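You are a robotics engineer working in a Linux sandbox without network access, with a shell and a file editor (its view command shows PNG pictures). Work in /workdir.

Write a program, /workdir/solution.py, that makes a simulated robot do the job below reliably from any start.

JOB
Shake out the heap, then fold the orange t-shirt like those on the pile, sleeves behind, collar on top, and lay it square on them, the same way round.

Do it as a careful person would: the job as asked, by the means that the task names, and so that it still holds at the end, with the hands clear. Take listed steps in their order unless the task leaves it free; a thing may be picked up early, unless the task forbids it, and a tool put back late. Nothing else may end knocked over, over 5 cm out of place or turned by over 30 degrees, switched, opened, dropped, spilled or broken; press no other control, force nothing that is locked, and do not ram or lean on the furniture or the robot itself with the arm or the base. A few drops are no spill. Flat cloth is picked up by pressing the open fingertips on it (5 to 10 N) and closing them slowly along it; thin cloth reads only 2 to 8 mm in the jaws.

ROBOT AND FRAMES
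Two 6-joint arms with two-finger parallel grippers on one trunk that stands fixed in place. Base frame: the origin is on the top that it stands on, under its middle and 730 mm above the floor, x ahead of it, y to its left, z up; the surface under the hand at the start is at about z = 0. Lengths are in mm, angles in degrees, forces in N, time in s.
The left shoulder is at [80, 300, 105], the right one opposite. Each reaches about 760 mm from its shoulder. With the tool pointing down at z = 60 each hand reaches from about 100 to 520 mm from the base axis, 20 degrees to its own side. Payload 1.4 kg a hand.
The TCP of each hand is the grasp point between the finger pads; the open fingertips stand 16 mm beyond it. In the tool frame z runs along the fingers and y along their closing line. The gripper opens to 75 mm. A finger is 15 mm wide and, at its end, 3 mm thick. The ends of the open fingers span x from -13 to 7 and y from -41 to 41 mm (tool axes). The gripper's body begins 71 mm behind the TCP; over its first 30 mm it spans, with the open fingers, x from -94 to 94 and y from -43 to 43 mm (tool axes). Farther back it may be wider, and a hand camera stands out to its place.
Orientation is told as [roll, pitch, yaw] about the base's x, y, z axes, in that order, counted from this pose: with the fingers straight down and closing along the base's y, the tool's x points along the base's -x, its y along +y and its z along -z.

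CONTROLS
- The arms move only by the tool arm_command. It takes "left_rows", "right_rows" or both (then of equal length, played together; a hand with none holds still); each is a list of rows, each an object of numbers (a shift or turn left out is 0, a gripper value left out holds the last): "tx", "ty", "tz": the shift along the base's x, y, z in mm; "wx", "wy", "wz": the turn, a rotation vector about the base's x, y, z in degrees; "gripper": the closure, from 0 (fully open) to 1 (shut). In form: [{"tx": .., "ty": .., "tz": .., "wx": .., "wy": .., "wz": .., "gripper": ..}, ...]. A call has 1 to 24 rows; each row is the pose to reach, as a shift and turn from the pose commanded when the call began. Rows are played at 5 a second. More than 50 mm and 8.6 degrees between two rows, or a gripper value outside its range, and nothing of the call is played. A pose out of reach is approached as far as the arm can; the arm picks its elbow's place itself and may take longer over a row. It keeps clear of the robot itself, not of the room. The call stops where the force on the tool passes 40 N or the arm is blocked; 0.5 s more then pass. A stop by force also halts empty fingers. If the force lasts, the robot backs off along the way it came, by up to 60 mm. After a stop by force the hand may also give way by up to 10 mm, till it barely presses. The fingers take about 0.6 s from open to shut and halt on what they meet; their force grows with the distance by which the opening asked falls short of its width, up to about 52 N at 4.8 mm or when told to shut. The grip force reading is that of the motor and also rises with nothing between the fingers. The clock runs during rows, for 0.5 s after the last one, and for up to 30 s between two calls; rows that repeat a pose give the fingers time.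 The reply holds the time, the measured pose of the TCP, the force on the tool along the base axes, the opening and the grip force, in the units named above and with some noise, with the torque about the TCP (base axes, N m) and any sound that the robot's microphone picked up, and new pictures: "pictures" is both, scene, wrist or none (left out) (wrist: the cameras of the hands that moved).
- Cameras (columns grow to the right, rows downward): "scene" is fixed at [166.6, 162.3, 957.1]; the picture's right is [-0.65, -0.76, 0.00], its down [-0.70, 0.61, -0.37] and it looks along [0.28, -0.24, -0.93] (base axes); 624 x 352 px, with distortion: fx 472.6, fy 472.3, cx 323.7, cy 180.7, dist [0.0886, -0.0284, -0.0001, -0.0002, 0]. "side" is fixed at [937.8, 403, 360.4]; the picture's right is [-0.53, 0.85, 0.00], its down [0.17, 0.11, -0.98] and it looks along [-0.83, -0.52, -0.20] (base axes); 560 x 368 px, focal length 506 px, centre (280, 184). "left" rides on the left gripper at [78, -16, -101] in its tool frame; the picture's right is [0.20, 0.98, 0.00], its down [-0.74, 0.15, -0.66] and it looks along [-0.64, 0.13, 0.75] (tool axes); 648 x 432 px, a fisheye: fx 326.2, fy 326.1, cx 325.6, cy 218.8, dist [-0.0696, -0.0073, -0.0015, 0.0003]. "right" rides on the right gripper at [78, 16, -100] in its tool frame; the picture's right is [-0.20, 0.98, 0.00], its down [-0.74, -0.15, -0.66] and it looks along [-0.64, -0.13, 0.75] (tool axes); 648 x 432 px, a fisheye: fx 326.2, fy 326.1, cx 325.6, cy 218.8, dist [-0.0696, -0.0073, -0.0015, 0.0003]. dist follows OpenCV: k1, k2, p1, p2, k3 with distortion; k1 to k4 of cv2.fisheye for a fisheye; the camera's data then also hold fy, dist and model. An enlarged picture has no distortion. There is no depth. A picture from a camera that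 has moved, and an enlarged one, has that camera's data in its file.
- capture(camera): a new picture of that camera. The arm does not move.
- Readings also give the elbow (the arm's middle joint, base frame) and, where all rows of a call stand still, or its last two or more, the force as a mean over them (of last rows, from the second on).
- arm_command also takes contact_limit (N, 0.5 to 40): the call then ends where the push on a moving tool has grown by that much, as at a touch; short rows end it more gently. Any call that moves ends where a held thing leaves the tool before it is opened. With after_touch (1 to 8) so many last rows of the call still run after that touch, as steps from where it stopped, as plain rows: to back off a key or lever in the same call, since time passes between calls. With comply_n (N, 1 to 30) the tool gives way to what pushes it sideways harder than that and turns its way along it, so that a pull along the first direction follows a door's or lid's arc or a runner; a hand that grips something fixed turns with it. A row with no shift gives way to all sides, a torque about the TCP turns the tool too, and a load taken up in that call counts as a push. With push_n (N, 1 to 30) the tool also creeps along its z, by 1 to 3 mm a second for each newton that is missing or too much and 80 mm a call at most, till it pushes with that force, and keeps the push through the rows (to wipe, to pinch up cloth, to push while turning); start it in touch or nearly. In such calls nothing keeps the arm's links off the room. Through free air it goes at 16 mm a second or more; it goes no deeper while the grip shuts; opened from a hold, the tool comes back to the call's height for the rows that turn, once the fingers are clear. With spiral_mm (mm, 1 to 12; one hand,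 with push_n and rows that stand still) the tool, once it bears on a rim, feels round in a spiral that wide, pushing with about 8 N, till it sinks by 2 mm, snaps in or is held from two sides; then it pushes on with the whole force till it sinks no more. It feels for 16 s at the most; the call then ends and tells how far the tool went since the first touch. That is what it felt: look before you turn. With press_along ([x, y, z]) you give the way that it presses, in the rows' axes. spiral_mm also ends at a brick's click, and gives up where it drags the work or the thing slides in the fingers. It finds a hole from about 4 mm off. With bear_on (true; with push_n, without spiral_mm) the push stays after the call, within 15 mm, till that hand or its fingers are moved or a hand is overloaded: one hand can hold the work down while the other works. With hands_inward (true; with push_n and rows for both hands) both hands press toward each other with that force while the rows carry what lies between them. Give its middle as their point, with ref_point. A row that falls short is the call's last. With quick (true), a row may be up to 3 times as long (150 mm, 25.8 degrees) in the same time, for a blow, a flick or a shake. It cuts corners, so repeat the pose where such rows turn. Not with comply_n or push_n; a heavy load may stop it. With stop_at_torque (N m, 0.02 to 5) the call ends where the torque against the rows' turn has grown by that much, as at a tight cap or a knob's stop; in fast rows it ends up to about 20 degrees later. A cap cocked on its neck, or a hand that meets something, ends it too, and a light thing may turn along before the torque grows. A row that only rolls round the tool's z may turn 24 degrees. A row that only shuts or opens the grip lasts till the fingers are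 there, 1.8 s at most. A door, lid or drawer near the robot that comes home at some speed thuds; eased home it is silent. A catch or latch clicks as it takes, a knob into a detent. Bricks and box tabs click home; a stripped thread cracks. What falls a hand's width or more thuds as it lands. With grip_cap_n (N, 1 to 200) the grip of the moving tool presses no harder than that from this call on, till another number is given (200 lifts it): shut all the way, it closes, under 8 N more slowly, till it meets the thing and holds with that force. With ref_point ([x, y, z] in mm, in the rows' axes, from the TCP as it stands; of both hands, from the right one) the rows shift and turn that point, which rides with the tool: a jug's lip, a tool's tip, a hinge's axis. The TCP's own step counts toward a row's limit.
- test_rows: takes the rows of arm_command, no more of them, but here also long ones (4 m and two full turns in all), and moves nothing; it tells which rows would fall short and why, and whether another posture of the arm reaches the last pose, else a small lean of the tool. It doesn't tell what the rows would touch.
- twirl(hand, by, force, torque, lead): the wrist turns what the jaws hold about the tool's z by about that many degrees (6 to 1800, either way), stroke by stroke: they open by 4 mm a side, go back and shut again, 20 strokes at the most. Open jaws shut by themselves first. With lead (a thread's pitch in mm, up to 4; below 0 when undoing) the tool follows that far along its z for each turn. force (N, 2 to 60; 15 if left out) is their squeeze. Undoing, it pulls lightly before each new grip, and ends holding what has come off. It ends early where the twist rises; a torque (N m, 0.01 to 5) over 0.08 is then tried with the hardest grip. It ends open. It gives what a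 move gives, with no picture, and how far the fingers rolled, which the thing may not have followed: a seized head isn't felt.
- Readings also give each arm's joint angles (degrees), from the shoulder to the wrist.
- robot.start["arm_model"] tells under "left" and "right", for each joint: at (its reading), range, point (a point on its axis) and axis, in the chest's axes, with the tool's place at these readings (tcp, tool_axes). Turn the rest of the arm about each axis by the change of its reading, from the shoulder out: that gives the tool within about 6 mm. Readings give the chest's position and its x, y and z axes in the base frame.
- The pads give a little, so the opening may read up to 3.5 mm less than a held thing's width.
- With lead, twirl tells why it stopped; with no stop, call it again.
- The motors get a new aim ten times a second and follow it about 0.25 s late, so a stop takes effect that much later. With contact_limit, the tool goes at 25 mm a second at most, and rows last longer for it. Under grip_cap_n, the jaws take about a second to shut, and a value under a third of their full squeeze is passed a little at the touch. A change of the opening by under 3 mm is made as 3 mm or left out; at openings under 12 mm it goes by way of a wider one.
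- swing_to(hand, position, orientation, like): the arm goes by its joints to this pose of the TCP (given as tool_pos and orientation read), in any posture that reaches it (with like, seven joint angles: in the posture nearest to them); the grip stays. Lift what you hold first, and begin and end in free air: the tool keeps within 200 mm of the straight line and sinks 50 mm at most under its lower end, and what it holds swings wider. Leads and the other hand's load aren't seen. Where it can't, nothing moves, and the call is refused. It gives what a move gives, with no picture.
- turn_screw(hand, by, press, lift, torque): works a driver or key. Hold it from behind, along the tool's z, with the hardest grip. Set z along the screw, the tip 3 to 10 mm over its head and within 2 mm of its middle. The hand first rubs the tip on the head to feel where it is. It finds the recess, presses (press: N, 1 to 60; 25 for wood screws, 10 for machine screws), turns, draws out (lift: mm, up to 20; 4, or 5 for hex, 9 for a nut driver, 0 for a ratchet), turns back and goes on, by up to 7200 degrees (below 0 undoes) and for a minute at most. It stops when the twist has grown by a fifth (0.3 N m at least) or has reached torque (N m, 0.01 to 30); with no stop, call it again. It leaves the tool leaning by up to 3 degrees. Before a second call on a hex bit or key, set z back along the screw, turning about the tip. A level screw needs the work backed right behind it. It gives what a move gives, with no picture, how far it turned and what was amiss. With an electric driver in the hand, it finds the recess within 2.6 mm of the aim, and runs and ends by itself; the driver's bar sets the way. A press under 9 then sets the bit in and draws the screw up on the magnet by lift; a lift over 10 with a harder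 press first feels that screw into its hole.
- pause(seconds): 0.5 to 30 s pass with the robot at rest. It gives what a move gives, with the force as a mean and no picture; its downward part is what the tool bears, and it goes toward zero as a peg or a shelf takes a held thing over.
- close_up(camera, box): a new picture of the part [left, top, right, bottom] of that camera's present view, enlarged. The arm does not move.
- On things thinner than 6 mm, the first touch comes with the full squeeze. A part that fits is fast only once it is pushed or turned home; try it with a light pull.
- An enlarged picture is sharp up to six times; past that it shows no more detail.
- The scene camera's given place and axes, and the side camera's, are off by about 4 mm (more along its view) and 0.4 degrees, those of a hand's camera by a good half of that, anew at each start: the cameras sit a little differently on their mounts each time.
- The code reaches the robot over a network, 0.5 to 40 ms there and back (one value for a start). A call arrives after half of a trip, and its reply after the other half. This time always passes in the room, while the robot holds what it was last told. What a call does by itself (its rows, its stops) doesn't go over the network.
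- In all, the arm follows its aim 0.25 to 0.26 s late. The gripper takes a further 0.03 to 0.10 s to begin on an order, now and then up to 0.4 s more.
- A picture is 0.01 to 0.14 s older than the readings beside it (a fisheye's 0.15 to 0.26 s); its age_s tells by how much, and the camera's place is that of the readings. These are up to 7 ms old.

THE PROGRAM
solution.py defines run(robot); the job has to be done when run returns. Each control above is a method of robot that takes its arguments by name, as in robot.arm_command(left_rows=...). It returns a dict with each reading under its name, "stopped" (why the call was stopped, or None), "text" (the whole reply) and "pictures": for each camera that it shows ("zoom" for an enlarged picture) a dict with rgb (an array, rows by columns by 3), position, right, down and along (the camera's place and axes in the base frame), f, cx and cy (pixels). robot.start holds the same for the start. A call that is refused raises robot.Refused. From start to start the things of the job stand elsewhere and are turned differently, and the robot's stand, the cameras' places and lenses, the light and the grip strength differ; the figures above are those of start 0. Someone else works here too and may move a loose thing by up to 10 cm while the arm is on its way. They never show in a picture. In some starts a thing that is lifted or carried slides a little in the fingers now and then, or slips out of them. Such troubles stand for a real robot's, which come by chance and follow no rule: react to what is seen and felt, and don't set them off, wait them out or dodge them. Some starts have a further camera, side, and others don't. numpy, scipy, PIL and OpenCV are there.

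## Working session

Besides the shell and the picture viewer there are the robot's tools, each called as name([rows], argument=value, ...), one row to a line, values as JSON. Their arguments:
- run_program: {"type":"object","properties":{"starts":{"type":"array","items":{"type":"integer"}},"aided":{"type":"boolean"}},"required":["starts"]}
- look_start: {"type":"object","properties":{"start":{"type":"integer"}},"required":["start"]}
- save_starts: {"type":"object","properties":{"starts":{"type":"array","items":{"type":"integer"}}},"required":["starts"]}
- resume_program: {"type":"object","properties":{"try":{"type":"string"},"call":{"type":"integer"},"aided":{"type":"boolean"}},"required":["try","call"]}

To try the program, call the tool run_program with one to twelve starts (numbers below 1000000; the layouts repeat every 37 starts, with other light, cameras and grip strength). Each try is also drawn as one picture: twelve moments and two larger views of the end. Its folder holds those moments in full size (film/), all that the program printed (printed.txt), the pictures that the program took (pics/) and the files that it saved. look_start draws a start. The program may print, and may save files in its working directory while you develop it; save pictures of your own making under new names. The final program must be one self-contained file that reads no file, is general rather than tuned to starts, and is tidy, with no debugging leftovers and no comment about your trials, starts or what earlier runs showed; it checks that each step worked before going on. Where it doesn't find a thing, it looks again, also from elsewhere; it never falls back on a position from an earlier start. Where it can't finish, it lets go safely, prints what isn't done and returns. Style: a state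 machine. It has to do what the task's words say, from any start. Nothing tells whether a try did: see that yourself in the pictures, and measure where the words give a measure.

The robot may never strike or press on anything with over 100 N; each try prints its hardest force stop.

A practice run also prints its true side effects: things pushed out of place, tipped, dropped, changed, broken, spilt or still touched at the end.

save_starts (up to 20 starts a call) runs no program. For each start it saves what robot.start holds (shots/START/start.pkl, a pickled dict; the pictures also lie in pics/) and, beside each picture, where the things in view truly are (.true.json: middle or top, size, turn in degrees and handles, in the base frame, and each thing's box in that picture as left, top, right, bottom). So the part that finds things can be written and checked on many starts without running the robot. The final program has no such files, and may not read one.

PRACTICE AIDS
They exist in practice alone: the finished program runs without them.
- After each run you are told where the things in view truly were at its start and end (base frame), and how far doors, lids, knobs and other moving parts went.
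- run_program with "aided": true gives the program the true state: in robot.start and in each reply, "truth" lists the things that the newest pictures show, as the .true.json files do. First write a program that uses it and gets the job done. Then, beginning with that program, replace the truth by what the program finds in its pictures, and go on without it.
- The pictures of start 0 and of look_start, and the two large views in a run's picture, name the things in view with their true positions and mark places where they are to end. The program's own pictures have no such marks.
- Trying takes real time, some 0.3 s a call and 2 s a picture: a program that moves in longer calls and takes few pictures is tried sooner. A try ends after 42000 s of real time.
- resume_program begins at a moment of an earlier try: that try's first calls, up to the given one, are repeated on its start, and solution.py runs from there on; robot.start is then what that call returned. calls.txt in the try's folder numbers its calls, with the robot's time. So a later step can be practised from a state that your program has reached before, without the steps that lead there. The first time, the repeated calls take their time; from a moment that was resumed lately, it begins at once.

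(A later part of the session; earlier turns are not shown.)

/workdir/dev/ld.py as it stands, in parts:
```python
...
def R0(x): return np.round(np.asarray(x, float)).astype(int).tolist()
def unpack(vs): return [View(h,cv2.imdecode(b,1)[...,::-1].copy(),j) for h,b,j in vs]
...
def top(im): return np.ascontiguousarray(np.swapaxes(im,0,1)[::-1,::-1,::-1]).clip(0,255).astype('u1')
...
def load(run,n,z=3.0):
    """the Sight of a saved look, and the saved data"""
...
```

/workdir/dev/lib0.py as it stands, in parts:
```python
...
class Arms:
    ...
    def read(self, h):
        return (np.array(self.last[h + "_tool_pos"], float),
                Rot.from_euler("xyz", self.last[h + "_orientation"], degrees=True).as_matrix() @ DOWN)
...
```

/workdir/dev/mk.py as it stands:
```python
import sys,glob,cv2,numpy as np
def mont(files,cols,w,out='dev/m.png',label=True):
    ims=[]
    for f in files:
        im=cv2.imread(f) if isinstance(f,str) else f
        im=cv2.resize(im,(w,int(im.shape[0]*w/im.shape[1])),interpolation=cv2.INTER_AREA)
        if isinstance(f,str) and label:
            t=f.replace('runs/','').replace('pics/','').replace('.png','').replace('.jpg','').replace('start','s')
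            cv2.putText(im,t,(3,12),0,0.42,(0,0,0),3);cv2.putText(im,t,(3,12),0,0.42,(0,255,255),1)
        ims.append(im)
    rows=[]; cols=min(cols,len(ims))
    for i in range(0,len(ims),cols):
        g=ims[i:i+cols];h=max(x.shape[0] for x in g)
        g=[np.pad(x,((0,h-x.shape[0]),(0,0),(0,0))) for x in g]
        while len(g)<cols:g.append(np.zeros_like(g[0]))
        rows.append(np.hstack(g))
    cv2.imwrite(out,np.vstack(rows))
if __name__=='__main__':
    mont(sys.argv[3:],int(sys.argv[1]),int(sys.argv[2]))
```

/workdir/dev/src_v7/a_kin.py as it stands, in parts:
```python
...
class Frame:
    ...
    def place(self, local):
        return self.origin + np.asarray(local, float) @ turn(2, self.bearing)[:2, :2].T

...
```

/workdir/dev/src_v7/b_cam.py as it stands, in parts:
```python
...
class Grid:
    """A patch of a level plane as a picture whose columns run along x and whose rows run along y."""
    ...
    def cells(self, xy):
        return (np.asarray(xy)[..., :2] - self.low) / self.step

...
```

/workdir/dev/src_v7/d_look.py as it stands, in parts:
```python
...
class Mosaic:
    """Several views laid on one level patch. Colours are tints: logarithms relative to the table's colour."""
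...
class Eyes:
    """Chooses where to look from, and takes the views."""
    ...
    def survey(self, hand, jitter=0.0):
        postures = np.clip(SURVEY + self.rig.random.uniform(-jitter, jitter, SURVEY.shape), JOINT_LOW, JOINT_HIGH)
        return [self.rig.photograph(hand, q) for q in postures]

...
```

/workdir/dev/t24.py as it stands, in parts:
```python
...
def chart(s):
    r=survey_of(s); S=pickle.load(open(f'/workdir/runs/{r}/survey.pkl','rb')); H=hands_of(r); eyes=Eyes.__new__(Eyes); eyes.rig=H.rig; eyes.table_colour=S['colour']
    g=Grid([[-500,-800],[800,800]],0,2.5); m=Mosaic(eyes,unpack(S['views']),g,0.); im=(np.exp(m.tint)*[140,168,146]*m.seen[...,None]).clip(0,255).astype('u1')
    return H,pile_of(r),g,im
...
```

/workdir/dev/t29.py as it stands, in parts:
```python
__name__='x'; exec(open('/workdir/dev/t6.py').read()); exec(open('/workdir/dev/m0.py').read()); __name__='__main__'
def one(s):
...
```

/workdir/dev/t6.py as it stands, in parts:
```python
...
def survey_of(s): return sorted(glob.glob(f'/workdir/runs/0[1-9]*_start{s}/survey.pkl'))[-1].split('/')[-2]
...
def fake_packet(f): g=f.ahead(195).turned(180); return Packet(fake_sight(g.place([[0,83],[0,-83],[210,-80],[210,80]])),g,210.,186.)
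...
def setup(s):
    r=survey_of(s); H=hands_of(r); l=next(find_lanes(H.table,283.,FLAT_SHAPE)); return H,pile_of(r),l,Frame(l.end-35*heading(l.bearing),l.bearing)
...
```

```bash
cd /workdir; cat dev/build.py dev/trace.py dev/x1.py dev/x2.py dev/gl.py dev/m0.py dev/m1.py dev/m2.py dev/r.sh
```

```text
"""build.py EXPERIMENT [RUN whose survey is embedded]"""
import sys,glob,pickle,zlib,base64,numpy as np
src=''.join(open(f).read() for f in sorted(glob.glob('/workdir/dev/src/*.py')))
if len(sys.argv)>1: src+=open('/workdir/dev/hook.py').read()+''.join(open(f'/workdir/dev/{e}.py').read() for e in sys.argv[1].split(','))
if len(sys.argv)>2:
    S=pickle.load(open(f'/workdir/runs/{sys.argv[2]}/survey.pkl','rb')); L=lambda v:np.asarray(v).tolist()
    D=dict(pictures={h:{k:L(v) for k,v in S['start']['pictures'][h].items() if k!='rgb'} for h in('left','right')},truth=S['truth'],pose={k:L(v) for k,v in S['start'].items() if k.endswith(('tool_pos','orientation'))},errors={h:L(e) for h,e in S['errors'].items()},colour={h:L(e) for h,e in S['colour'].items()},
        table={k:np.clip(v,-200,200).astype('i2').tobytes() for k,v in S['table'].items()})
    src+='STATE = %r\n'%base64.b85encode(zlib.compress(pickle.dumps(D,4),9))
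open('/workdir/solution.py','w').write(src.rstrip('\n')+'\n')
# ======== tracing of the real job
TAG = ['']; PEND = []
def flush_look(marks=(), lines=(), tag=''):
    if PEND:
        eyes, s, call, extra = PEND.pop(); n, SPY[0].n = SPY[0].n, call
        save_sight(SPY[0], eyes, s, '%d #%d %s %s' % (NLOOK[0], call, TAG[0], tag), marks, list(lines) + extra); SPY[0].n = n
def wrapped(owner, name):
    def deco(f):
        old = owner[name] if isinstance(owner, dict) else getattr(owner, name)
        def new(*a, **k): return f(old, *a, **k)
        owner.__setitem__(name, new) if isinstance(owner, dict) else setattr(owner, name, new)
    return deco
@wrapped(globals(), 'look_at_shirt')
def _(old, eyes, around, z=3.0, colour=is_orange):
    flush_look(); s = old(eyes, around, z, colour)
    if colour is is_orange: PEND.append((eyes, s, SPY[0].n, []))
    return s
@wrapped(globals(), 'find_pile')
def _(old, *a):
    f = old(*a); p = SPY[0].truth.get('folded blue t-shirt')
    log('PILE', R0(f.origin), round(f.bearing, 1), p and ('truth at', R0(f.local(p['centre'])), round(wrap(p['yaw'] - 90 - f.bearing), 1))); return f
@wrapped(globals(), 'trace_body')
def _(old, *a):
    b = old(*a); log('BODY', R0(b.frame.origin), round(b.frame.bearing), 'len %.0f k %.1f' % (b.length, b.collar_misfit), R0(b.edges(1)[::2]), R0(b.edges(-1)[::2]))
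    if PEND: PEND[0][3].extend(b.frame.place([[0, k], [b.length, k]]) for k in (HALF_STRIP, -HALF_STRIP))
    return b
@wrapped(Hands, 'pinch')
def _(old, self, plan, *a):
    flush_look([o.stroke.way[0] for o in plan.values()]); log('PINCH', brief(plan)); return old(self, plan, *a)
@wrapped(Table, 'chart')
def _(old, self, eyes, views):
    m = old(self, eyes, views); robot = SPY[0]
    pickle.dump(dict(start=dict(robot.start), views=pack(views), truth=dict(robot.truth), errors=errors_of(eyes.rig), colour=eyes.table_colour, table={k: v for k, v in self.__dict__.items() if isinstance(v, np.ndarray)}), open('survey.pkl', 'wb'))
    return m
@wrapped(Mosaic, '__init__')
def _(old, self, eyes, views, *a): self.views = list(views); old(self, eyes, views, *a)
@wrapped(globals(), 'trace_packet')
def _(old, *a):
    p = old(*a); log('PACKET', R0(p.frame.origin), round(p.frame.bearing, 1), R0([p.length, p.width]), 'fill %.2f' % (p.sight.area / p.length / p.width)); return p
@wrapped(globals(), 'inspect_pile')
def _(old, eyes, pile):
    flush_look(); k = old(eyes, pile); PEND.append((eyes, k.sight, SPY[0].n, [pile.place((CORNERS * FOLDED_HALF)[[0, 1, 2, 3, 0]])])); T = SPY[0].truth.get('orange t-shirt')
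    log('OVERHANG far,left,near,right', R0(k.overhang), 'b', R0(k.bulges), 'skew %.0f fill %.2f collar %.0f %.1f flaw %.2f' % (k.skew, k.fill, k.collar_aside, k.collar_misfit, k.flaw()), k.is_folded(), T and T['top_z']); log('LACKS', R0(k.lacks()), T and (R0(np.c_[pile.local(np.array(T['own_corners'])), np.array(T['own_corners'])[:, 2]]), R0(pile.local(T['neck'])))); return k
@wrapped(Hands, 'plan_onward')
def _(old, self, ways, across=0.0, **m):
    r = old(self, ways, across, **m)
    if 'wipe' in m: log('LAYDOWN span %.0f' % norm(ways['left'][0] - ways['right'][0]), R0((ways['left'][-1] + ways['right'][-1]) / 2), 'run %.0f' % norm((ways['left'][0] - ways['left'][-1])[:2]), 'pull %.0f' % ((self.rig.lag('left') - self.rig.lag('right'))[:2] @ heading(across + 90.)), bool(r))
    return r
def traced(name):
    @wrapped(Job, name)
    def _(old, self, *a):
        if not a:
            if time.time() - SPY[0].t0 > CAP: raise Halt('time')
        TAG[0] = name; t0 = time.process_time()
        try: r = old(self, *a)
        except Setback as e: log('SETBACK', name, e); raise
        if not a and r.name.lower() != name: log('STATE', name, '->', r.name, 'call', SPY[0].n, 't %.0f real %.0f cpu %.1f' % (SPY[0].t, time.time() - SPY[0].t0, time.process_time() - t0))
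        return r
for _n in 'survey shake_out fold_sides fold_in_half stack square_up turn_face_down spread_by_hem spread_by_tips fetch'.split(): traced(_n)
def main(robot): Job(robot).run()
CAP = 5800
@wrapped(Job, 'square_up')
def _(old, self):
    r = old(self)
    if r is not State.SQUARE_UP: snap(SPY[0])
    if r is State.SHAKE_OUT and time.time() - SPY[0].t0 > CAP - 2200: raise Halt('checked')
    return r
CAP = 5000
@wrapped(Job, 'shake_out')
def _(old, self):
    if time.time() - SPY[0].t0 > 3300: raise Halt('slow')
    return old(self)
@wrapped(Job, 'square_up')
def _(old, self):
    TAG[0] = 'square_up'
    if self.pile.origin[0] < 250:
        r = old(self)
        if r is State.SQUARE_UP and self.tugs < 4: return r
    else:
        k = inspect_pile(self.eyes, self.pile); snap(SPY[0], ('side',))
        toe = 90. * ((int(self.pile.origin[0] * 7) + self.hands.misses) % 2); log('NOTE toe', toe)
        if self.hands.misses < 2 and (plan := plan_relay(self.hands, k, toe)): self.make(plan, CARRYING, 5)
    inspect_pile(self.eyes, self.pile); snap(SPY[0]); raise Halt('checked')
def job_of(robot, pile, body=None, around=None):
    rig, eyes, table, hands = resumed(robot); j = Job.__new__(Job); r0 = robot.start
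    j.__init__(robot); j.rig, j.eyes, j.table, j.hands = rig, eyes, table, hands
    j.pile = Frame(np.array(pile[:2], float), pile[2])
    if body:
        f = Frame(np.array(body[:2], float), body[2]); j.around = f.place([[0, 100], [0, -100], [420, 100], [420, -100]]); j.body = trace_body(j.look(5.), f); j.tucks = 1
    return j
def end_at(s, f, v, way):
    L = f.local(s.outline); sel = abs(L[:, 1] - v) < 4; return s.outline[sel][(way * L[sel, 0]).argmax()]
def carry_snap(robot, hands, plan, cuts, pace):
    hands.pinch(plan)
    for a, b in zip([3] + cuts, cuts + [-3]):
        hands.advance(plan, slice(a, b), pace); hands.check_hold(plan); snap(robot, ('side',))
    log('WIDTHS', [hands.rig.width(h) for h in plan]); hands.let_go(plan)
def final(robot, j):
    inspect_pile(j.eyes, j.pile); snap(robot)

HALF_STRIP = 84.
def plan_tuck(hands, body, tip):
    side = np.sign(tip[1])
    inward, line, strokes = -side * heading(body.frame.bearing + 90.0), 96 - 0.065 * tip[0], []
    for inset in np.arange(10.0, 60.0, 8.0) + 4.0 * min(hands.misses, 2):
        start, radius = body.frame.place(tip) + inset * inward, abs(tip[1]) - inset - line
        end = body.frame.place([tip[0] - 2.0 * 0.065 * radius * (tip[0] > 100), side * max(line - radius + 2.0, -64)])
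        if hands.table.grid.sample(hands.table.room, start - 20.0 * inward) > -4.0:
            stroke = Stroke(arc(at_height(start, 2.0), at_height(end, 15.0), max(0.8 * radius, 15.0)), angle(inward), opening=40.0, wipe=at_height(20.0 * inward, 0.0))
            strokes += [replace(stroke, leeway=30.0, slant=np.linspace(15.0 * (not hands.misses), -25.0, 9)), stroke]
    return hands.plan_either(*strokes[:4])
def plan_double(hands, body, gap=10., toe=165.):
    frame, wipe = body.frame, at_height(-30.0 * heading(body.frame.bearing), 3.0)
    for inset, span in itertools.product((12.0, 28.0, 42.0, 56.0, 76.0), (124.0, 140.0)):
        asides = np.array([span, -span]) / 2
        along = body.sight.reach(frame, [56.0, -56.0]).min() - inset - 5.0 * min(hands.misses, 2)
        points = at_height(frame.place(np.c_[[along] * 2, asides]), 3.0)
        end = at_height(frame.place([2.0 * body.length - LENGTH - along + gap, 0.0]), 26.0)
        strokes = abreast(points, arc(points.mean(0), end, 160.0 - 0.8 * inset), np.full(9, frame.bearing), span, toe_in=toe, leeway=45.0, opening=46.0, wipe=wipe, slant=np.linspace(0, -25., 9))
        if plan := hands.table.grid.sample(hands.table.inland, points).min() > 22.0 and hands.plan(strokes):
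            return plan
def plan_lift(hands, packet, pile, along=48., inset=20., opening=54., slant=6., press=8.):
    sides = [packet.frame.ahead(packet.length - along).turned(deg) for deg in (-90.0, 90.0)]
    points = at_height([side.place([packet.sight.reach(side, [0.0])[0] - inset, 0.0]) for side in sides], 3.0); k = (packet.length - along + 5) / HANGING
    raised = upright(Frame(points.mean(0)[:2], packet.frame.bearing + 180), k * RAISING, 3.0)
    for leeway in (15.0, 45.0):
        laid = upright(pile.turned(180.).ahead(packet.length / 2 - along), k * LAYING, PILE_TOP)
        way = np.vstack([raised, np.linspace(raised[-1], laid[0], 4)[1:-1], laid])
        facings = np.interp(np.arange(len(way)), [5, 8], [facing_of(points), pile.bearing])
        strokes = abreast(points, way, facings, norm(points[0] - points[1]), toe_in=90.0, slant=slant, leeway=leeway, opening=opening, press=press)
        for stroke in strokes.values(): stroke.wipe = at_height(-24.0 * heading(stroke.across[-1]), 0.0)
        if plan := hands.plan(strokes): return plan
def plan_one(hands, packet, pile, inset=10., across=0., end=104., low=16., slant=0., **manner):
    hand, plans = 'left', []
    raised, laid = upright(packet.frame.ahead(inset), 1.1 * RAISING, 3.0), upright(pile.ahead(end - inset), 1.1 * LAYING, PILE_TOP); laid[-1, 2] = PILE_TOP + low
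    way = np.vstack([raised, np.linspace(raised[-1], laid[0], 4)[1:-1], laid])
    turning = wrap(pile.bearing + 180.0 - packet.frame.bearing)
    return hands.plan({hand: Stroke(way, packet.frame.bearing + across + np.interp(np.arange(len(way)), [5, 8], [0.0, turning]), 5.0, slant=np.interp(np.arange(len(way)), [0, 4, 10, 16], np.broadcast_to(slant, 4)), **manner)})
def packet_of(j, f):
    j.around = f.ahead(100).place(CORNERS * FOLDED_HALF); return trace_packet(j.look(10.0), f)
def finish(robot, j): inspect_pile(j.eyes, j.pile); zoom(robot, at_height(j.pile.origin, 60.))

def zoom(robot, xyz, cam='side', half=110):
    P = robot.capture(camera=cam)['pictures'][cam]; d = np.array(xyz) - P['position']; u, v = np.array([d @ P['right'], d @ P['down']]) / (d @ P['along']) * P['f'] + [P['cx'], P['cy']]
    h, w = P['rgb'].shape[:2]; u = int(np.clip(u, half, w - 1 - half)); v = int(np.clip(v, half, h - 1 - half))
    cv2.imwrite('p%02d_z.jpg' % NSNAP[0], robot.close_up(camera=cam, box=[u - half, v - half, u + half, v + half])['pictures']['zoom']['rgb'][..., ::-1]); NSNAP[0] += 1
def film(robot, j, plan, cuts, pace, pause=None):
    H = j.hands; j.sight = None; H.pinch(plan); at = lambda: np.mean([H.tip(h) for h in plan], 0) * [1, 1, .7]; zoom(robot, at())
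    for a, b in zip([3] + cuts, cuts + [-3]):
        H.advance(plan, slice(a, b), pace)
        if b == pause: H.rig.stay(3)
        H.check_hold(plan); zoom(robot, at())
    log('WIDTHS', [H.rig.width(h) for h in plan]); H.let_go(plan); zoom(robot, at() * [1, 1, .3])

def main(robot):
    if robot.start['time_s'] < 1: return Job(robot).run()
    j = job_of(robot, (474, 202, -23)); p = packet_of(j, Frame(np.array([345., -209.]), 213.2))
    film(robot, j, plan_one(j.hands, p, j.pile, inset=12., opening=60., press=8., wipe=at_height(-25 * heading(j.pile.bearing), 0.)), [6, 8, 11, 14, 17], CARRYING, 11); finish(robot, j)
# r.sh [cols width]: log and pictures of the last run
d=$(ls -d runs/* | tail -1); date; echo $d; cut -c1-220 $d/log.txt | grep -v "^  #" ; grep -E "STOPPED|ODD" $d/log.txt | cut -c1-300; python3 dev/mk.py ${1:-4} ${2:-420} $d/*.jpg
```

```bash
cd /workdir; cat dev/t6.py dev/t30.py dev/sum.py dev/ld.py
```

```text
exec(open('/workdir/dev/ld.py').read())
def survey_of(s): return sorted(glob.glob(f'/workdir/runs/0[1-9]*_start{s}/survey.pkl'))[-1].split('/')[-2]
def pile_of(run): b=pickle.load(open(f'/workdir/runs/{run}/survey.pkl','rb'))['truth']['folded blue t-shirt']; return Frame(np.array(b['centre'][:2]),wrap(b['yaw']-88.7))
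def fake_packet(f): g=f.ahead(195).turned(180); return Packet(fake_sight(g.place([[0,83],[0,-83],[210,-80],[210,80]])),g,210.,186.)
b=lambda p: p and ' '.join(f'{h}{a[:2]}{e}{c:.0f}'.replace(' ','') for h,a,e,c in sorted(brief(p)))
def setup(s):
    r=survey_of(s); H=hands_of(r); l=next(find_lanes(H.table,283.,FLAT_SHAPE)); return H,pile_of(r),l,Frame(l.end-35*heading(l.bearing),l.bearing)
def one(s):
    H,pile,l,f=setup(s); B=fake_body(f); c=lambda p:p and int(cost_of(p)); P=fake_packet(f)
    d=plan_double(H,fake_body(f,72.)); st=plan_carry(H,P,pile) or plan_ferry(H,P,pile)
    print(s,R0(l.end),int(l.bearing),int(l.run),[c(plan_tuck(H,B,B.outermost(s,*k))) for s in(1,-1) for k in((42,50),(225,999))],d and R0(f.local(d['left'].stroke.way[0])),c(d),'|',b(st),st and int(pile.local(list(st.values())[0].stroke.way[-9])[0]),'in',int(H.table.grid.sample(H.table.inland,B.sight.outline).min()),'cl',int(H.table.grid.sample(H.table.clearance,B.sight.outline).min()),flush=True)
def each(one):
    import multiprocessing as mp
    with mp.Pool(2) as p: p.map(one,[int(a) for a in sys.argv[1:]] or range(37),1)
if __name__=='__main__': each(one)
"""landings of runs, measured in the packet's own axes: t30.py RUNNO..."""
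exec(open('/workdir/dev/ld.py').read())
def stacked_of(run,n):
    s,D=load(run,n,58.); b=D['truth'].get('folded blue t-shirt') if 'truth' in D else None
    b=b or pickle.load(open(f'/workdir/runs/{run}/survey.pkl','rb'))['truth']['folded blue t-shirt']
    pile=Frame(np.array(b['centre'][:2]),wrap(b['yaw']-90)); views=iter(unpack(D['views'])); e=D['eyes']; e.look_down=lambda *a: next(views)
    return inspect_pile(e,pile),D
def picture(k,text):
    g=Grid([[-150,-150],[150,150]],0.,1.); im=show(k.sight.grid.sample(k.sight.mosaic.tint,k.pile.place(g.points)))
    cv2.rectangle(im,(150-94,150-114),(150+94,150+114),(255,255,255),1); cv2.putText(im,text,(3,12),0,.45,(0,255,255),1); return im
if __name__=='__main__':
  F=[]
  for no in sys.argv[1:]:
    for f in sorted(glob.glob(f'/workdir/runs/{no}_*/log.txt')):
        run=f.split('/')[-2]; fl=None; L=open(f).read().split('\n')
        for i,l in enumerate(L):
            if l.startswith('PINCH'): pin=l
            if l.startswith('PACKET'): pk=l
            if '-> SQUARE_UP' in l: fl=(l.split()[1],pin,pk)
            if fl and l.startswith('LOOK') and 'square_up' in l:
                try: k,D=stacked_of(run,int(l.split()[1]))
                except Exception as e: print(run,e); fl=None; continue
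                f=k.sight.midline(k.pile,-70,80); loc=f.local(k.sight.outline); w=k.sight.reach(f.turned(90),[-80,0,70])+k.sight.reach(f.turned(-90),[80,0,-70])
                c,_=k.sight.find(COLLAR_END,k.pile.turned(180).ahead(100))
                print(run,fl[0],'pile',int(k.pile.bearing),'skew %.0f'%wrap(f.bearing-k.pile.bearing),'off',R0(k.pile.local(f.origin)[1]),'u',R0([loc[:,0].min(),loc[:,0].max()]),'w',R0(w),R0(np.ptp(loc[:,1])),'collar',R0(f.local(c.origin)[1]),'|',fl[2][7:-10],''.join(sorted(re.findall(r"'(\w', \(.*?\), \(.*?\))",fl[1]))).replace(' ','').replace("',",''))
                F.append(picture(k,run+fl[0][0])); fl=None
  mont(F,7,270)
"""sum.py RUNNUMBER: one line of steps for each start"""
import sys,glob,re
for f in sorted(glob.glob(f'/workdir/runs/{sys.argv[1]}_*/log.txt'),key=lambda f:int(re.search(r'start(\d+)',f)[1])):
    o=[]; t=''
    for l in open(f):
        if l.startswith('LOOK'):
            m=re.match(r'LOOK (\d+) \d+ #\d+ (\w*)',l); o.append(m[1]+{'spread_by_tips':'t','spread_by_hem':'H','fold_sides':'s','fold_hem':'D','fold_in_half':'D','stack':'P','square_up':'C','ferry':'Y','fetch':'F'}.get(m[2],m[2][:4]))
        elif l.startswith('SETBACK'): o.append('!'+re.sub(r'a move ended early: |stopped in |; the comm.*|a hand is ','',' '.join(l.split()[2:]))[:60]+'!')
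        elif l.startswith(('PACKET','OVERHANG','HALT','NOTE')): o.append('<'+l.strip().replace('far,left,near,right','')+'>')
        elif 'Error' in l: o.append(l.strip())
        elif l.startswith('  #'): m=re.search(r't=(\d+).*real (\d+)',l); t=f't{m[1]} r{m[2]}'
    print(re.search(r'start(\d+)',f)[1]+':',*o,t)
import glob,pickle,sys,time,json
sys.path.insert(0,'/workdir/dev')
exec(compile(''.join(open(f).read() for f in sorted(glob.glob('/workdir/dev/src/*.py'))),'src','exec'))
from fake import Fake
from mk import mont
np.set_printoptions(precision=1,suppress=True,linewidth=200)
def R0(x): return np.round(np.asarray(x, float)).astype(int).tolist()
def unpack(vs): return [View(h,cv2.imdecode(b,1)[...,::-1].copy(),j) for h,b,j in vs]
def rig_of(start):
    f=Fake(globals()); f.start=start; return Rig(f)
def top(im): return np.ascontiguousarray(np.swapaxes(im,0,1)[::-1,::-1,::-1]).clip(0,255).astype('u1')
def rect(t): return np.array(t['centre'][:2])+np.array([[1,1],[1,-1],[-1,-1],[-1,1]])*t['size'][:2]/2@turn(2,t['yaw'])[:2,:2].T
def truth0(s):
    T={}
    for f in glob.glob(f'/workdir/shots/{s%37}/pics/*.true.json'):
        for t in json.load(open(f))['things']: T[t['name']]=t
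    return T
def show(tint): return top(np.exp(tint)*[140,168,146])
_S={}
def load(run,n,z=3.0):
    """the Sight of a saved look, and the saved data"""
    import os
    D=pickle.load(open(f'/workdir/runs/{run}/look{n:02d}.pkl','rb'))
    if run not in _S:
        f=f'/workdir/runs/{run}/survey.pkl'
        S=pickle.load(open(f if os.path.exists(f) else glob.glob('/workdir/runs/*_start'+run.split('start')[1].split('_')[0]+'/survey.pkl')[-1],'rb')); _S[run]=rig_of(S['start'])
    rig=_S[run]; rig.arms={h:Arm(h,e) for h,e in D['errors'].items()}
    eyes=Eyes.__new__(Eyes); eyes.rig=rig; eyes.table_colour=D['colour']; D['eyes']=eyes
    m=Mosaic(eyes,unpack(D['views']),Grid(D['outline'],150.,2.),z); return Sight(m,m.mask(is_orange)),D
def hands_of(run):
    S=pickle.load(open(f'/workdir/runs/{run}/survey.pkl','rb'))
    rig=rig_of(S['start']); rig.arms={h:Arm(h,e) for h,e in S['errors'].items()}; tb=Table(); eyes=Eyes.__new__(Eyes); eyes.rig=rig; eyes.table_colour=S['colour']; tb.chart(eyes,unpack(S['views'])); return Hands(rig,tb)
def att(r, i):
    k = np.nanargmin(np.abs(r.choices[i] - r.postures[i]).sum(1)); return (int(wrap(TWIST[k] - 90, 180)), int(LEAN[k]), int(ROLL[k]))
def brief(plan): return plan and [(h[0], att(r, 2), att(r, -4), round(float(r.cost), 1)) for h, r in plan.items()]
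def fake_sight(poly):
    class M: pass
    m=M(); m.grid=Grid(poly,150.,2.); m.seen=np.ones(m.grid.shape,bool); return Sight(m,m.grid.fill(poly))
def fake_body(f,half=150.):
    H=np.array([[0,150],[245,150],[225,195],[320,235],[375,150],[415,55],[402,0]],float); H[:,1]=np.minimum(H[:,1],half) if half<150 else H[:,1]
    return Body(fake_sight(f.place(np.vstack([H,H[::-1]*[1,-1]]))),f,402.,1.)
def fake_packet(f):
    g=Frame(f.place([208,0]),f.bearing); return Packet(fake_sight(g.place([[0,92],[0,-92],[204,-90],[204,90]])),g,204.,184.)
```

View /workdir/start0/pics/000_scene.png

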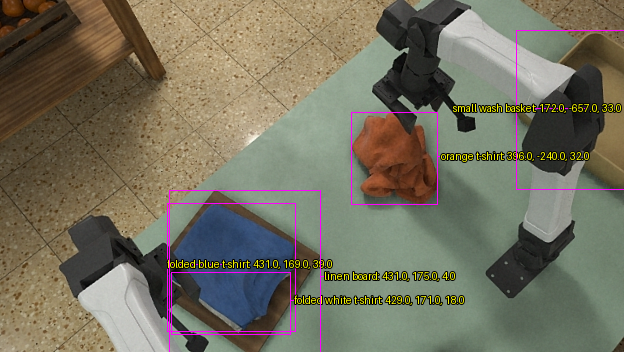

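```bash
cd /workdir; time python3 dev/t30.py 045 046 | cut -c1-200
```

```text
045_start13 stack pile -24 skew 2 off -9 u [-135, 115] w [190, 240, 235] 258 collar 11 | [361, -222] 216.8 [182, 206] l(0,0,0),(0,-20,15)r(0,0,0),(0,-20,15)
045_start15 stack pile 2 skew -2 off 1 u [-135, 111] w [178, 218, 224] 224 collar -35 | [344, -191] 186.2 [192, 197] l(0,0,0),(0,-10,0)r(0,0,0),(0,-20,15)
045_start18 stack pile 9 skew 1 off 1 u [-134, 112] w [206, 234, 236] 243 collar 18 | [322, -193] 181.0 [190, 204] l(0,0,0),(0,0,0)r(-15,0,0),(-15,-10,15)
045_start2 stack pile 22 skew -1 off 6 u [-134, 113] w [192, 215, 224] 225 collar 5 | [329, -206] 201.3 [185, 198] l(0,0,0),(0,0,0)r(0,0,0),(0,-40,0)
045_start6 stack pile 172 skew 27 off 6 u [-123, 119] w [117, 129, 129] 138 collar -2 | [367, -233] 207.1 [189, 196] r(0,0,0),(15,0,0)
045_start7 stack pile 0 skew -0 off -2 u [-132, 117] w [208, 210, 218] 221 collar -10 | [324, -225] 189.8 [195, 204] l(0,0,0),(0,-10,0)r(0,0,0),(0,-10,15)
045_start8 stack pile 8 skew -1 off 5 u [-126, 115] w [206, 212, 218] 219 collar 16 | [332, -253] 199.6 [228, 204] l(15,0,0),(15,-10,0)r(-15,0,0),(-15,-20,15)
real	0m2.522s
user	0m4.290s
sys	0m0.119s
```

View /workdir/dev/m.png

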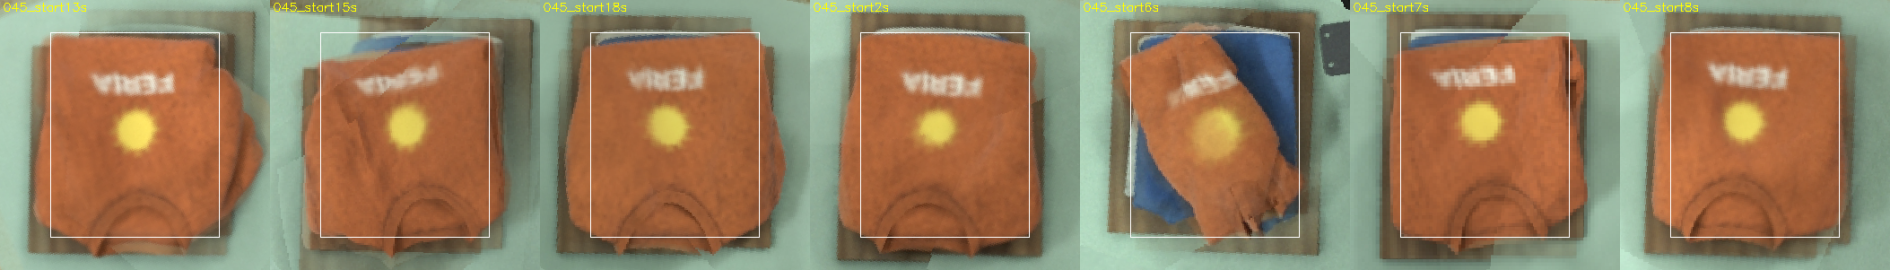

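```bash
cd /workdir; cat dev/src_v6/h_fold.py | sed -n 1,120p; python3 dev/t30.py 037 | cut -c1-200; grep -l -i "crease\|iron" dev/*.py; ls runs | tr '\n' ' ' | sed 's/_start/:/g'
```

```text
# ---------------------------------------------------------------- folding

def arc(start, end, height):
    phase = np.linspace(0.0, np.pi, 9)
    share = 0.35 * (1.0 - np.cos(phase)) + 0.3 * phase / np.pi
    return between([start, end], share) + np.outer(height * np.sin(phase), UP)


def next_tuck(body):
    """The point to fold in next, in the body's frame: both sides at the hem, then the sleeves."""
    for stretch, side in itertools.product(((42.0, 50.0), (ARMPIT, np.inf)), (1, -1)):
        tip = body.outermost(side, *stretch)
        if side * tip[1] > HALF_STRIP + 32.0:
            return tip
    return None


def plan_tuck(hands, body, tip):
    """A plan to turn a point of the edge over the fold line, which leaves the shoulders wider than the hem."""
    side, is_sleeve = np.sign(tip[1]), tip[0] > ARMPIT
    inward, line, strokes = -side * heading(body.frame.bearing + 90.0), HALF_STRIP + 4.0 * is_sleeve, []
    for inset in np.arange(10.0, 60.0, 8.0) + 4.0 * min(hands.misses, 2):
        start, radius = body.frame.place(tip) + inset * inward, abs(tip[1]) - inset - line
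        end = body.frame.place([tip[0] + 14.0 * is_sleeve, side * (line - radius + 2.0)])
        if hands.table.grid.sample(hands.table.room, start - 20.0 * inward) > -4.0:
            stroke = Stroke(arc(at_height(start, 2.0), at_height(end, 15.0), max(0.8 * radius, 15.0)), angle(inward),
                            opening=40.0, wipe=at_height(20.0 * inward, 0.0))
            strokes += [replace(stroke, leeway=30.0, slant=np.linspace(15.0 * (not hands.misses), -25.0, 9)), stroke]
    return hands.plan_either(*strokes[:4])


def rear_points(sight, frame, span, inset):
    """Places for both hands, square to a frame, this far inside the cloth's rear edge."""
    rear = -sight.reach(frame.turned(180.0), [-span / 2, span / 2])
    return at_height(frame.place(np.c_[np.minimum(rear.max(), rear + 8.0) + inset, [span / 2, -span / 2]]), 3.0)


def plan_double(hands, body, insets=(3.0, 15.0, 27.0)):
    """A plan to take the strip by its hem and lay that on the shoulders."""
    frame, wipe = body.frame, at_height(22.0 * heading(body.frame.bearing), 5.0)
    for inset, (span, leeway) in itertools.product(insets, ((122.0, 30.0), (136.0, 45.0))):
        points = rear_points(body.sight, frame, span, inset + 5.0 * min(hands.misses, 2))
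        end = frame.place([2.0 * body.length - 438.0 - frame.local(points)[:, 0].mean(), 0.0])
        strokes = abreast(points, arc(points.mean(0), at_height(end, 26.0), 138.0 - inset), np.full(9, frame.bearing),
                          span, slant=np.linspace(9.0, -35.0, 9), leeway=leeway, opening=42.0 + inset, wipe=wipe)
        if plan := hands.plan(strokes):
            return plan
    return None


# ---------------------------------------------------------------- stacking

# How a held edge is raised off the table and laid down again: ahead and up, as shares of the length that hangs.
RAISING = np.array([[0, 0], [0.06, 0.25], [0.25, 0.58], [0.55, 0.85], [0.8, 1.1], [0.8, 1.6]])
LAYING = np.array([[-0.96, 1.5], [-0.96, 1.2], [-0.93, 0.98], [-0.84, 0.83], [-0.67, 0.68], [-0.46, 0.52],
                   [-0.24, 0.36], [-0.07, 0.21], [0.0, 0.11]])


def upright(frame, profile, floor):
    """A way in the upright plane along a frame."""
    return at_height(frame.place(profile * [1.0, 0.0]), floor + profile[:, 1])


def plan_turn_over(hands, packet, target, floor):
    """A plan to take the face-down packet by both ends of its fold and lay it face up about a target."""
    span = packet.width - 54.0
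    shortfall = 2.0 * FOLDED_HALF[0] - TURN_GAIN - packet.length
    points = rear_points(packet.sight, packet.frame, span, np.clip(8.0 + 0.6 * shortfall, 0.0, 18.0))
    raised = upright(Frame(points.mean(0)[:2], packet.frame.bearing), packet.length * RAISING, 3.0)
    for run in packet.length - np.array([0.0, 35.0, 60.0]):
        laid = upright(target.ahead(packet.length / 2 - 42.0), np.maximum(packet.length * LAYING, -run), floor)
        way = np.vstack([raised, np.linspace(raised[-1], laid[0], 4)[1:-1], laid])
        facings = np.interp(np.arange(len(way)), [5, 8], [packet.frame.bearing, target.bearing])
        if plan := hands.plan(abreast(points, way, facings, span, slant=np.linspace(15.0, 0.0, len(way)),
                                      opening=52.0, wipe=at_height(48.0 * heading(target.bearing), 0.0))):
            return plan
    return None


def plan_ferry(hands, packet, pile):
    """A plan for one hand to take the face-up packet behind its fold and swing it round its own foot to the pile."""
    hand = min(HANDS, key=lambda h: norm(pile.origin - NOMINAL[h].foot[:2]))
    hanging, plans = packet.length - 22.0, []
    raised = upright(packet.frame.ahead(28.0), hanging * RAISING, 3.0)
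    laid = upright(pile.ahead(94.0), hanging * LAYING, PILE_TOP)
    laid[-1, 2] = PILE_TOP + 8.0
    for swing, rounds in itertools.product(swings(hand, raised[-1], laid[0]), (0.0, 360.0)):
        way = np.vstack([raised, swing, laid])
        turning = (pile.bearing + 180.0 - packet.frame.bearing) % 360.0 - rounds
        across = packet.frame.bearing + 90.0 + np.interp(np.arange(len(way)), [5, 13], [0.0, turning])
        plans.append(hands.plan({hand: Stroke(way, across, 5.0, opening=JAWS, press=9.0, smooths=True)}))
    return min(filter(None, plans), key=cost_of, default=None)


def plan_stopover(hands, packet, pile):
    """A plan to turn the packet over on the table, at a place from which one hand can take it on to the pile."""
    for ahead, deg in itertools.product((40.0, -20.0, 100.0), (0.0, 25.0, -25.0)):
        target = packet.frame.ahead(ahead).turned(deg)
        turned = replace(packet, frame=target.ahead(FOLDED_HALF[0]).turned(180.0))
        clear = hands.table.grid.sample(hands.table.room, target.place(CORNERS * FOLDED_HALF)).min() > 15.0
        if plan := clear and plan_ferry(hands, turned, pile) and plan_turn_over(hands, packet, target, 0.0):
            return plan, turned.frame
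    return None


def plan_tug(hands, stacked):
    """A plan to draw out the corner that falls shortest of its place, or two such; None if none does."""
    lacks, strokes = stacked.lacks(), []
    for i in np.argsort(-norm(lacks))[:(norm(lacks) > max(10.0, 0.5 * norm(lacks).max())).sum()]:
        start, way = stacked.corners[i] - 14.0 * CORNERS[i], stacked.pile.bearing + angle(lacks[i])
        places = stacked.pile.place(np.linspace(start, start + lacks[i], 5))
        strokes.append(Stroke(at_height(places, PILE_TOP + np.array([4.0, 16.0, 20.0, 18.0, 14.0])), way, 45.0,
                              wipe=at_height(10.0 * heading(way), 6.0)))
    both = (hands.plan(dict(zip(HANDS, pair))) for pair in itertools.permutations(strokes[:2], 2))
    return min(filter(None, both), key=cost_of, default=None) or hands.plan_either(*strokes)


037_start1 stack pile 8 skew 9 off -9 u [-128, 120] w [187, 196, 178] 197 collar -14 | [373, -239] 20.8 [214, 187] l(15,-20,0),(15,-10,0)r(0,10,0),(15,0,30)
037_start10 stack pile 3 skew 3 off -3 u [-139, 100] w [155, 181, 207] 213 collar 17 | [406, -319] 21.7 [212, 179] l(0,-40,0),(0,-10,15)r(15,10,0),(15,20,30)
037_start10 stack pile 3 skew 2 off 1 u [-136, 99] w [159, 213, 249] 256 collar 34 | [385, -310] 27.0 [217, 175] l(0,-40,0),(0,-10,15)r(15,10,0),(15,20,30)
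037_start17 ferry pile 179 skew 14 off -9 u [-120, 131] w [149, 134, 134] 152 collar -6 | [490, -103] 196.0 [229, 182] r(0,0,0),(15,0,0)
037_start2 stack pile 20 skew 2 off 0 u [-133, 116] w [163, 196, 203] 208 collar -18 | [369, -243] 9.3 [210, 171] l(0,-20,0),(0,-10,0)r(15,20,0),(15,20,30)
037_start22 stack pile -31 skew -0 off 13 u [-92, 127] w [175, 215, 152] 226 collar -12 | [371, -283] 19.4 [198, 181] l(-15,-30,0),(-15,-10,15)r(30,10,0),(60,20,15)
037_start22 stack pile -31 skew 6 off 0 u [-115, 114] w [183, 218, 178] 225 collar -35 | [351, -282] 15.7 [207, 177] l(0,-30,0),(0,-10,15)r(30,10,0),(60,20,15)
037_start23 stack pile 9 skew 0 off 1 u [-131, 115] w [172, 199, 189] 212 collar -33 | [365, -260] 18.1 [208, 177] l(0,-30,0),(0,-10,0)r(15,10,0),(15,20,15)
037_start3 stack pile -25 skew -8 off 25 u [-113, 145] w [191, 195, 187] 205 collar -31 | [399, -272] 27.9 [219, 201] l(0,-30,0),(0,0,15)r(-30,-10,0),(-30,-40,0)
037_start30 ferry pile 138 skew 10 off -2 u [-97, 122] w [167, 176, 175] 184 collar 8 | [465, 14] 148.0 [215, 189] l(0,-10,0),(0,-10,0)
037_start5 stack pile 10 skew 7 off -10 u [-113, 113] w [194, 198, 181] 201 collar -2 | [401, -224] 22.8 [195, 192] l(0,-20,0),(0,-10,0)r(15,10,0),(15,10,45)
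037_start8 stack pile 8 skew 2 off -2 u [-128, 116] w [163, 199, 214] 223 collar -10 | [355, -283] 7.1 [206, 183] l(0,-30,0),(0,0,0)r(15,10,0),(30,0,30)
037_start8 stack pile 7 skew 7 off -6 u [-126, 113] w [172, 193, 199] 203 collar -17 | [366, -250] 18.0 [211, 178] l(0,-20,0),(0,0,0)r(15,20,0),(30,0,30)
037_start9 stack pile 0 skew -1 off -5 u [-133, 129] w [178, 192, 208] 210 collar -6 | [318, -83] -24.3 [205, 174] l(0,20,0),(0,0,-15)r(45,0,0),(45,10,30)
037_start9 stack pile -1 skew -6 off 10 u [-131, 122] w [182, 205, 186] 212 collar -3 | [305, -83] -25.7 [217, 180] l(-30,20,0),(-75,-10,0)r(0,-20,0),(0,-40,-15)
003:0 004:14 004:15 004:31 004:8 005:12 005:14 005:15 005:16 005:28 005:31 005:36 005:8 007:16 007:28 007:31 007:8 008:12 008:20 008:25 008:3 008:31 008:33 008:4 008:6 009:20 009:25 009:3 009:33 009:4 009:6 010:0 010:1 010:12 010:2 010:20 010:25 010:3 010:31 010:33 010:4 010:6 010:8 011:31 012:31 013:31 014:31 015:31 016:31 017:31 018:31 019:0 019:1 019:12 019:14 019:2 019:20 019:3 019:31 019:33 019:5 019:7 019:8 020:31 021:31 022:31 023:0 023:1 023:2 023:31 024:31 025:31 026:0 026:10 026:12 026:16 026:18 026:2 026:22 026:28 026:35 026:7 026:8 026:9 027:31 028:31 029:31 030:11 030:13 030:15 030:17 030:19 030:21 030:23 030:24 030:26 030:27 030:29 030:30 031:32 031:34 031:36 031:41 031:43 031:62 032:0 032:11 032:13 032:15 032:18 032:22 032:25 032:32 032:35 032:4 032:6 032:7 033:0 034:0 035:0 035:1 036:0 036:1 036:10 036:11 036:12 036:13 036:2 036:3 036:5 036:7 036:8 036:9 037:1 037:10 037:15 037:17 037:2 037:22 037:23 037:3 037:30 037:5 037:8 037:9 038:6 039:1 040:1 041:1 042:1 043:1 044:1 045:0 045:10 045:13 045:15 045:18 045:2 045:22 045:25 045:3 045:6 045:7 045:8 046:13 047:13 048:13 
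```

View /workdir/dev/m.png

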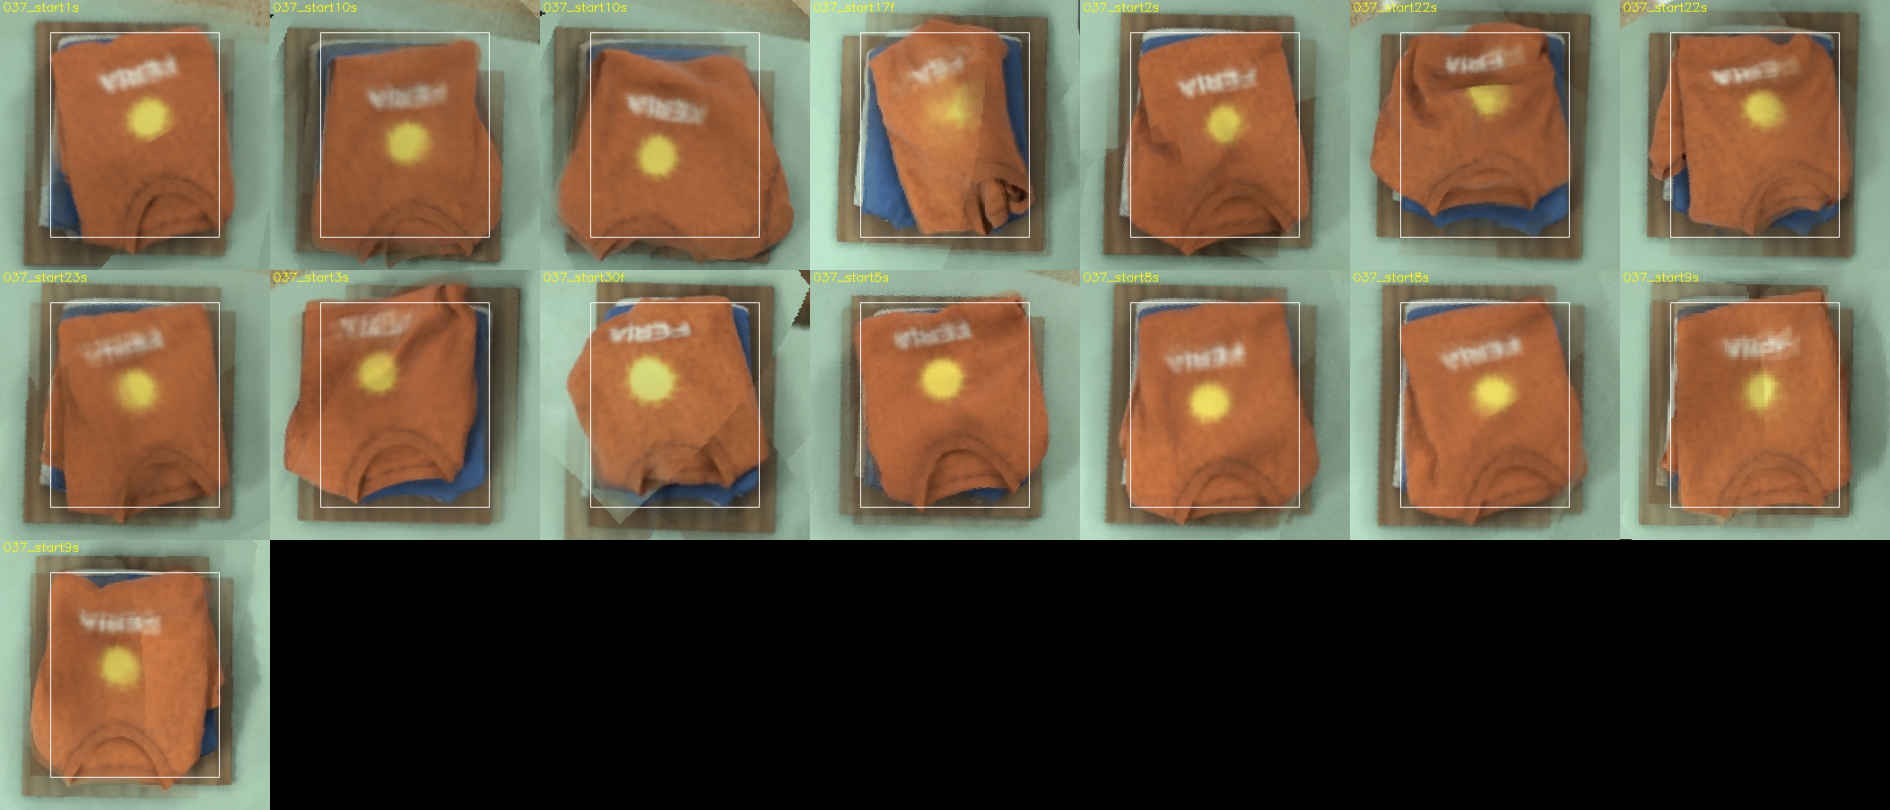

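```bash
cd /workdir; cat > dev/t34.py <<'E'
exec(open('/workdir/dev/t6.py').read().split("if __name__")[0])
F=[]
for s in [4,32,25,30,6,17]:
    r=survey_of(s); S=pickle.load(open(f'/workdir/runs/{r}/survey.pkl','rb')); H,pile,l,f=setup(s)
    eyes=Eyes.__new__(Eyes); eyes.rig=H.rig; eyes.table_colour=S['colour']; g=Grid([[-500,-850],[800,850]],0.,3.)
    m=Mosaic(eyes,unpack(S['views']),g,10.); im=np.ascontiguousarray((np.exp(m.tint)*[140,168,146]).clip(0,255).astype('u1'))
    P=fake_packet(f); cv2.polylines(im,[g.cells(P.sight.outline).astype('i4')],True,(255,255,0),1)
    cv2.arrowedLine(im,tuple(R0(g.cells(pile.origin))),tuple(R0(g.cells(pile.place([110,0])))),(255,255,255),2)
    im=top(im); cv2.putText(im,f'{s} {R0(pile.origin)} {pile.bearing:.0f}',(5,20),0,.6,(0,255,255),2); F.append(im)
mont(F,3,620)
E
python3 dev/t34.py; cp dev/m.png dev/m0.png; ls runs/038_start6; cut -c1-200 runs/038_start6/log.txt | grep -v "^  #"; python3 dev/mk.py 4 470 runs/038_start6/*.jpg
```

```text
calls.txt
film
film.png
log.txt
look00.pkl
look01.pkl
p00_z.jpg
p01_z.jpg
p02_z.jpg
p03_z.jpg
p04_z.jpg
p05_z.jpg
p06_z.jpg
pics
printed.txt
solution.py
v00.jpg
v01.jpg
PACKET [551, -125] 208.0 [215, 193] fill 0.89
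LOOK 0 0 #8   call 8 area 36912 {'own_corners': [[414, -241, 7], [359, -148, 1], [477, -239, 20], [439, -197, 22]], 'neck': [370, -233, 3], 'top_z': 58, 'lies_open': 0.28}
PINCH [('r', (0, 10, 0), (0, 0, 0), 1.2)]
OVERHANG far,left,near,right [0, 23, 4, -5] b [3, 8, 7, 5] skew -4 fill 0.80 collar -20 3.6 flaw 0.98 True 98.0
LACKS [[0, 2], [24, 0], [0, -15], [-45, 0]] ([[-70, -23, 40], [-68, 125, 27], [-21, -51, 74], [-32, 5, 67]], [-106, 11])
LOOK 1 1 #40   call 40 area 38524 {'own_corners': [[197, -519, 40], [177, -665, 27], [152, -485, 74], [156, -542, 67]], 'neck': [229, -557, 30], 'top_z': 98, 'lies_open': 0.28}
```

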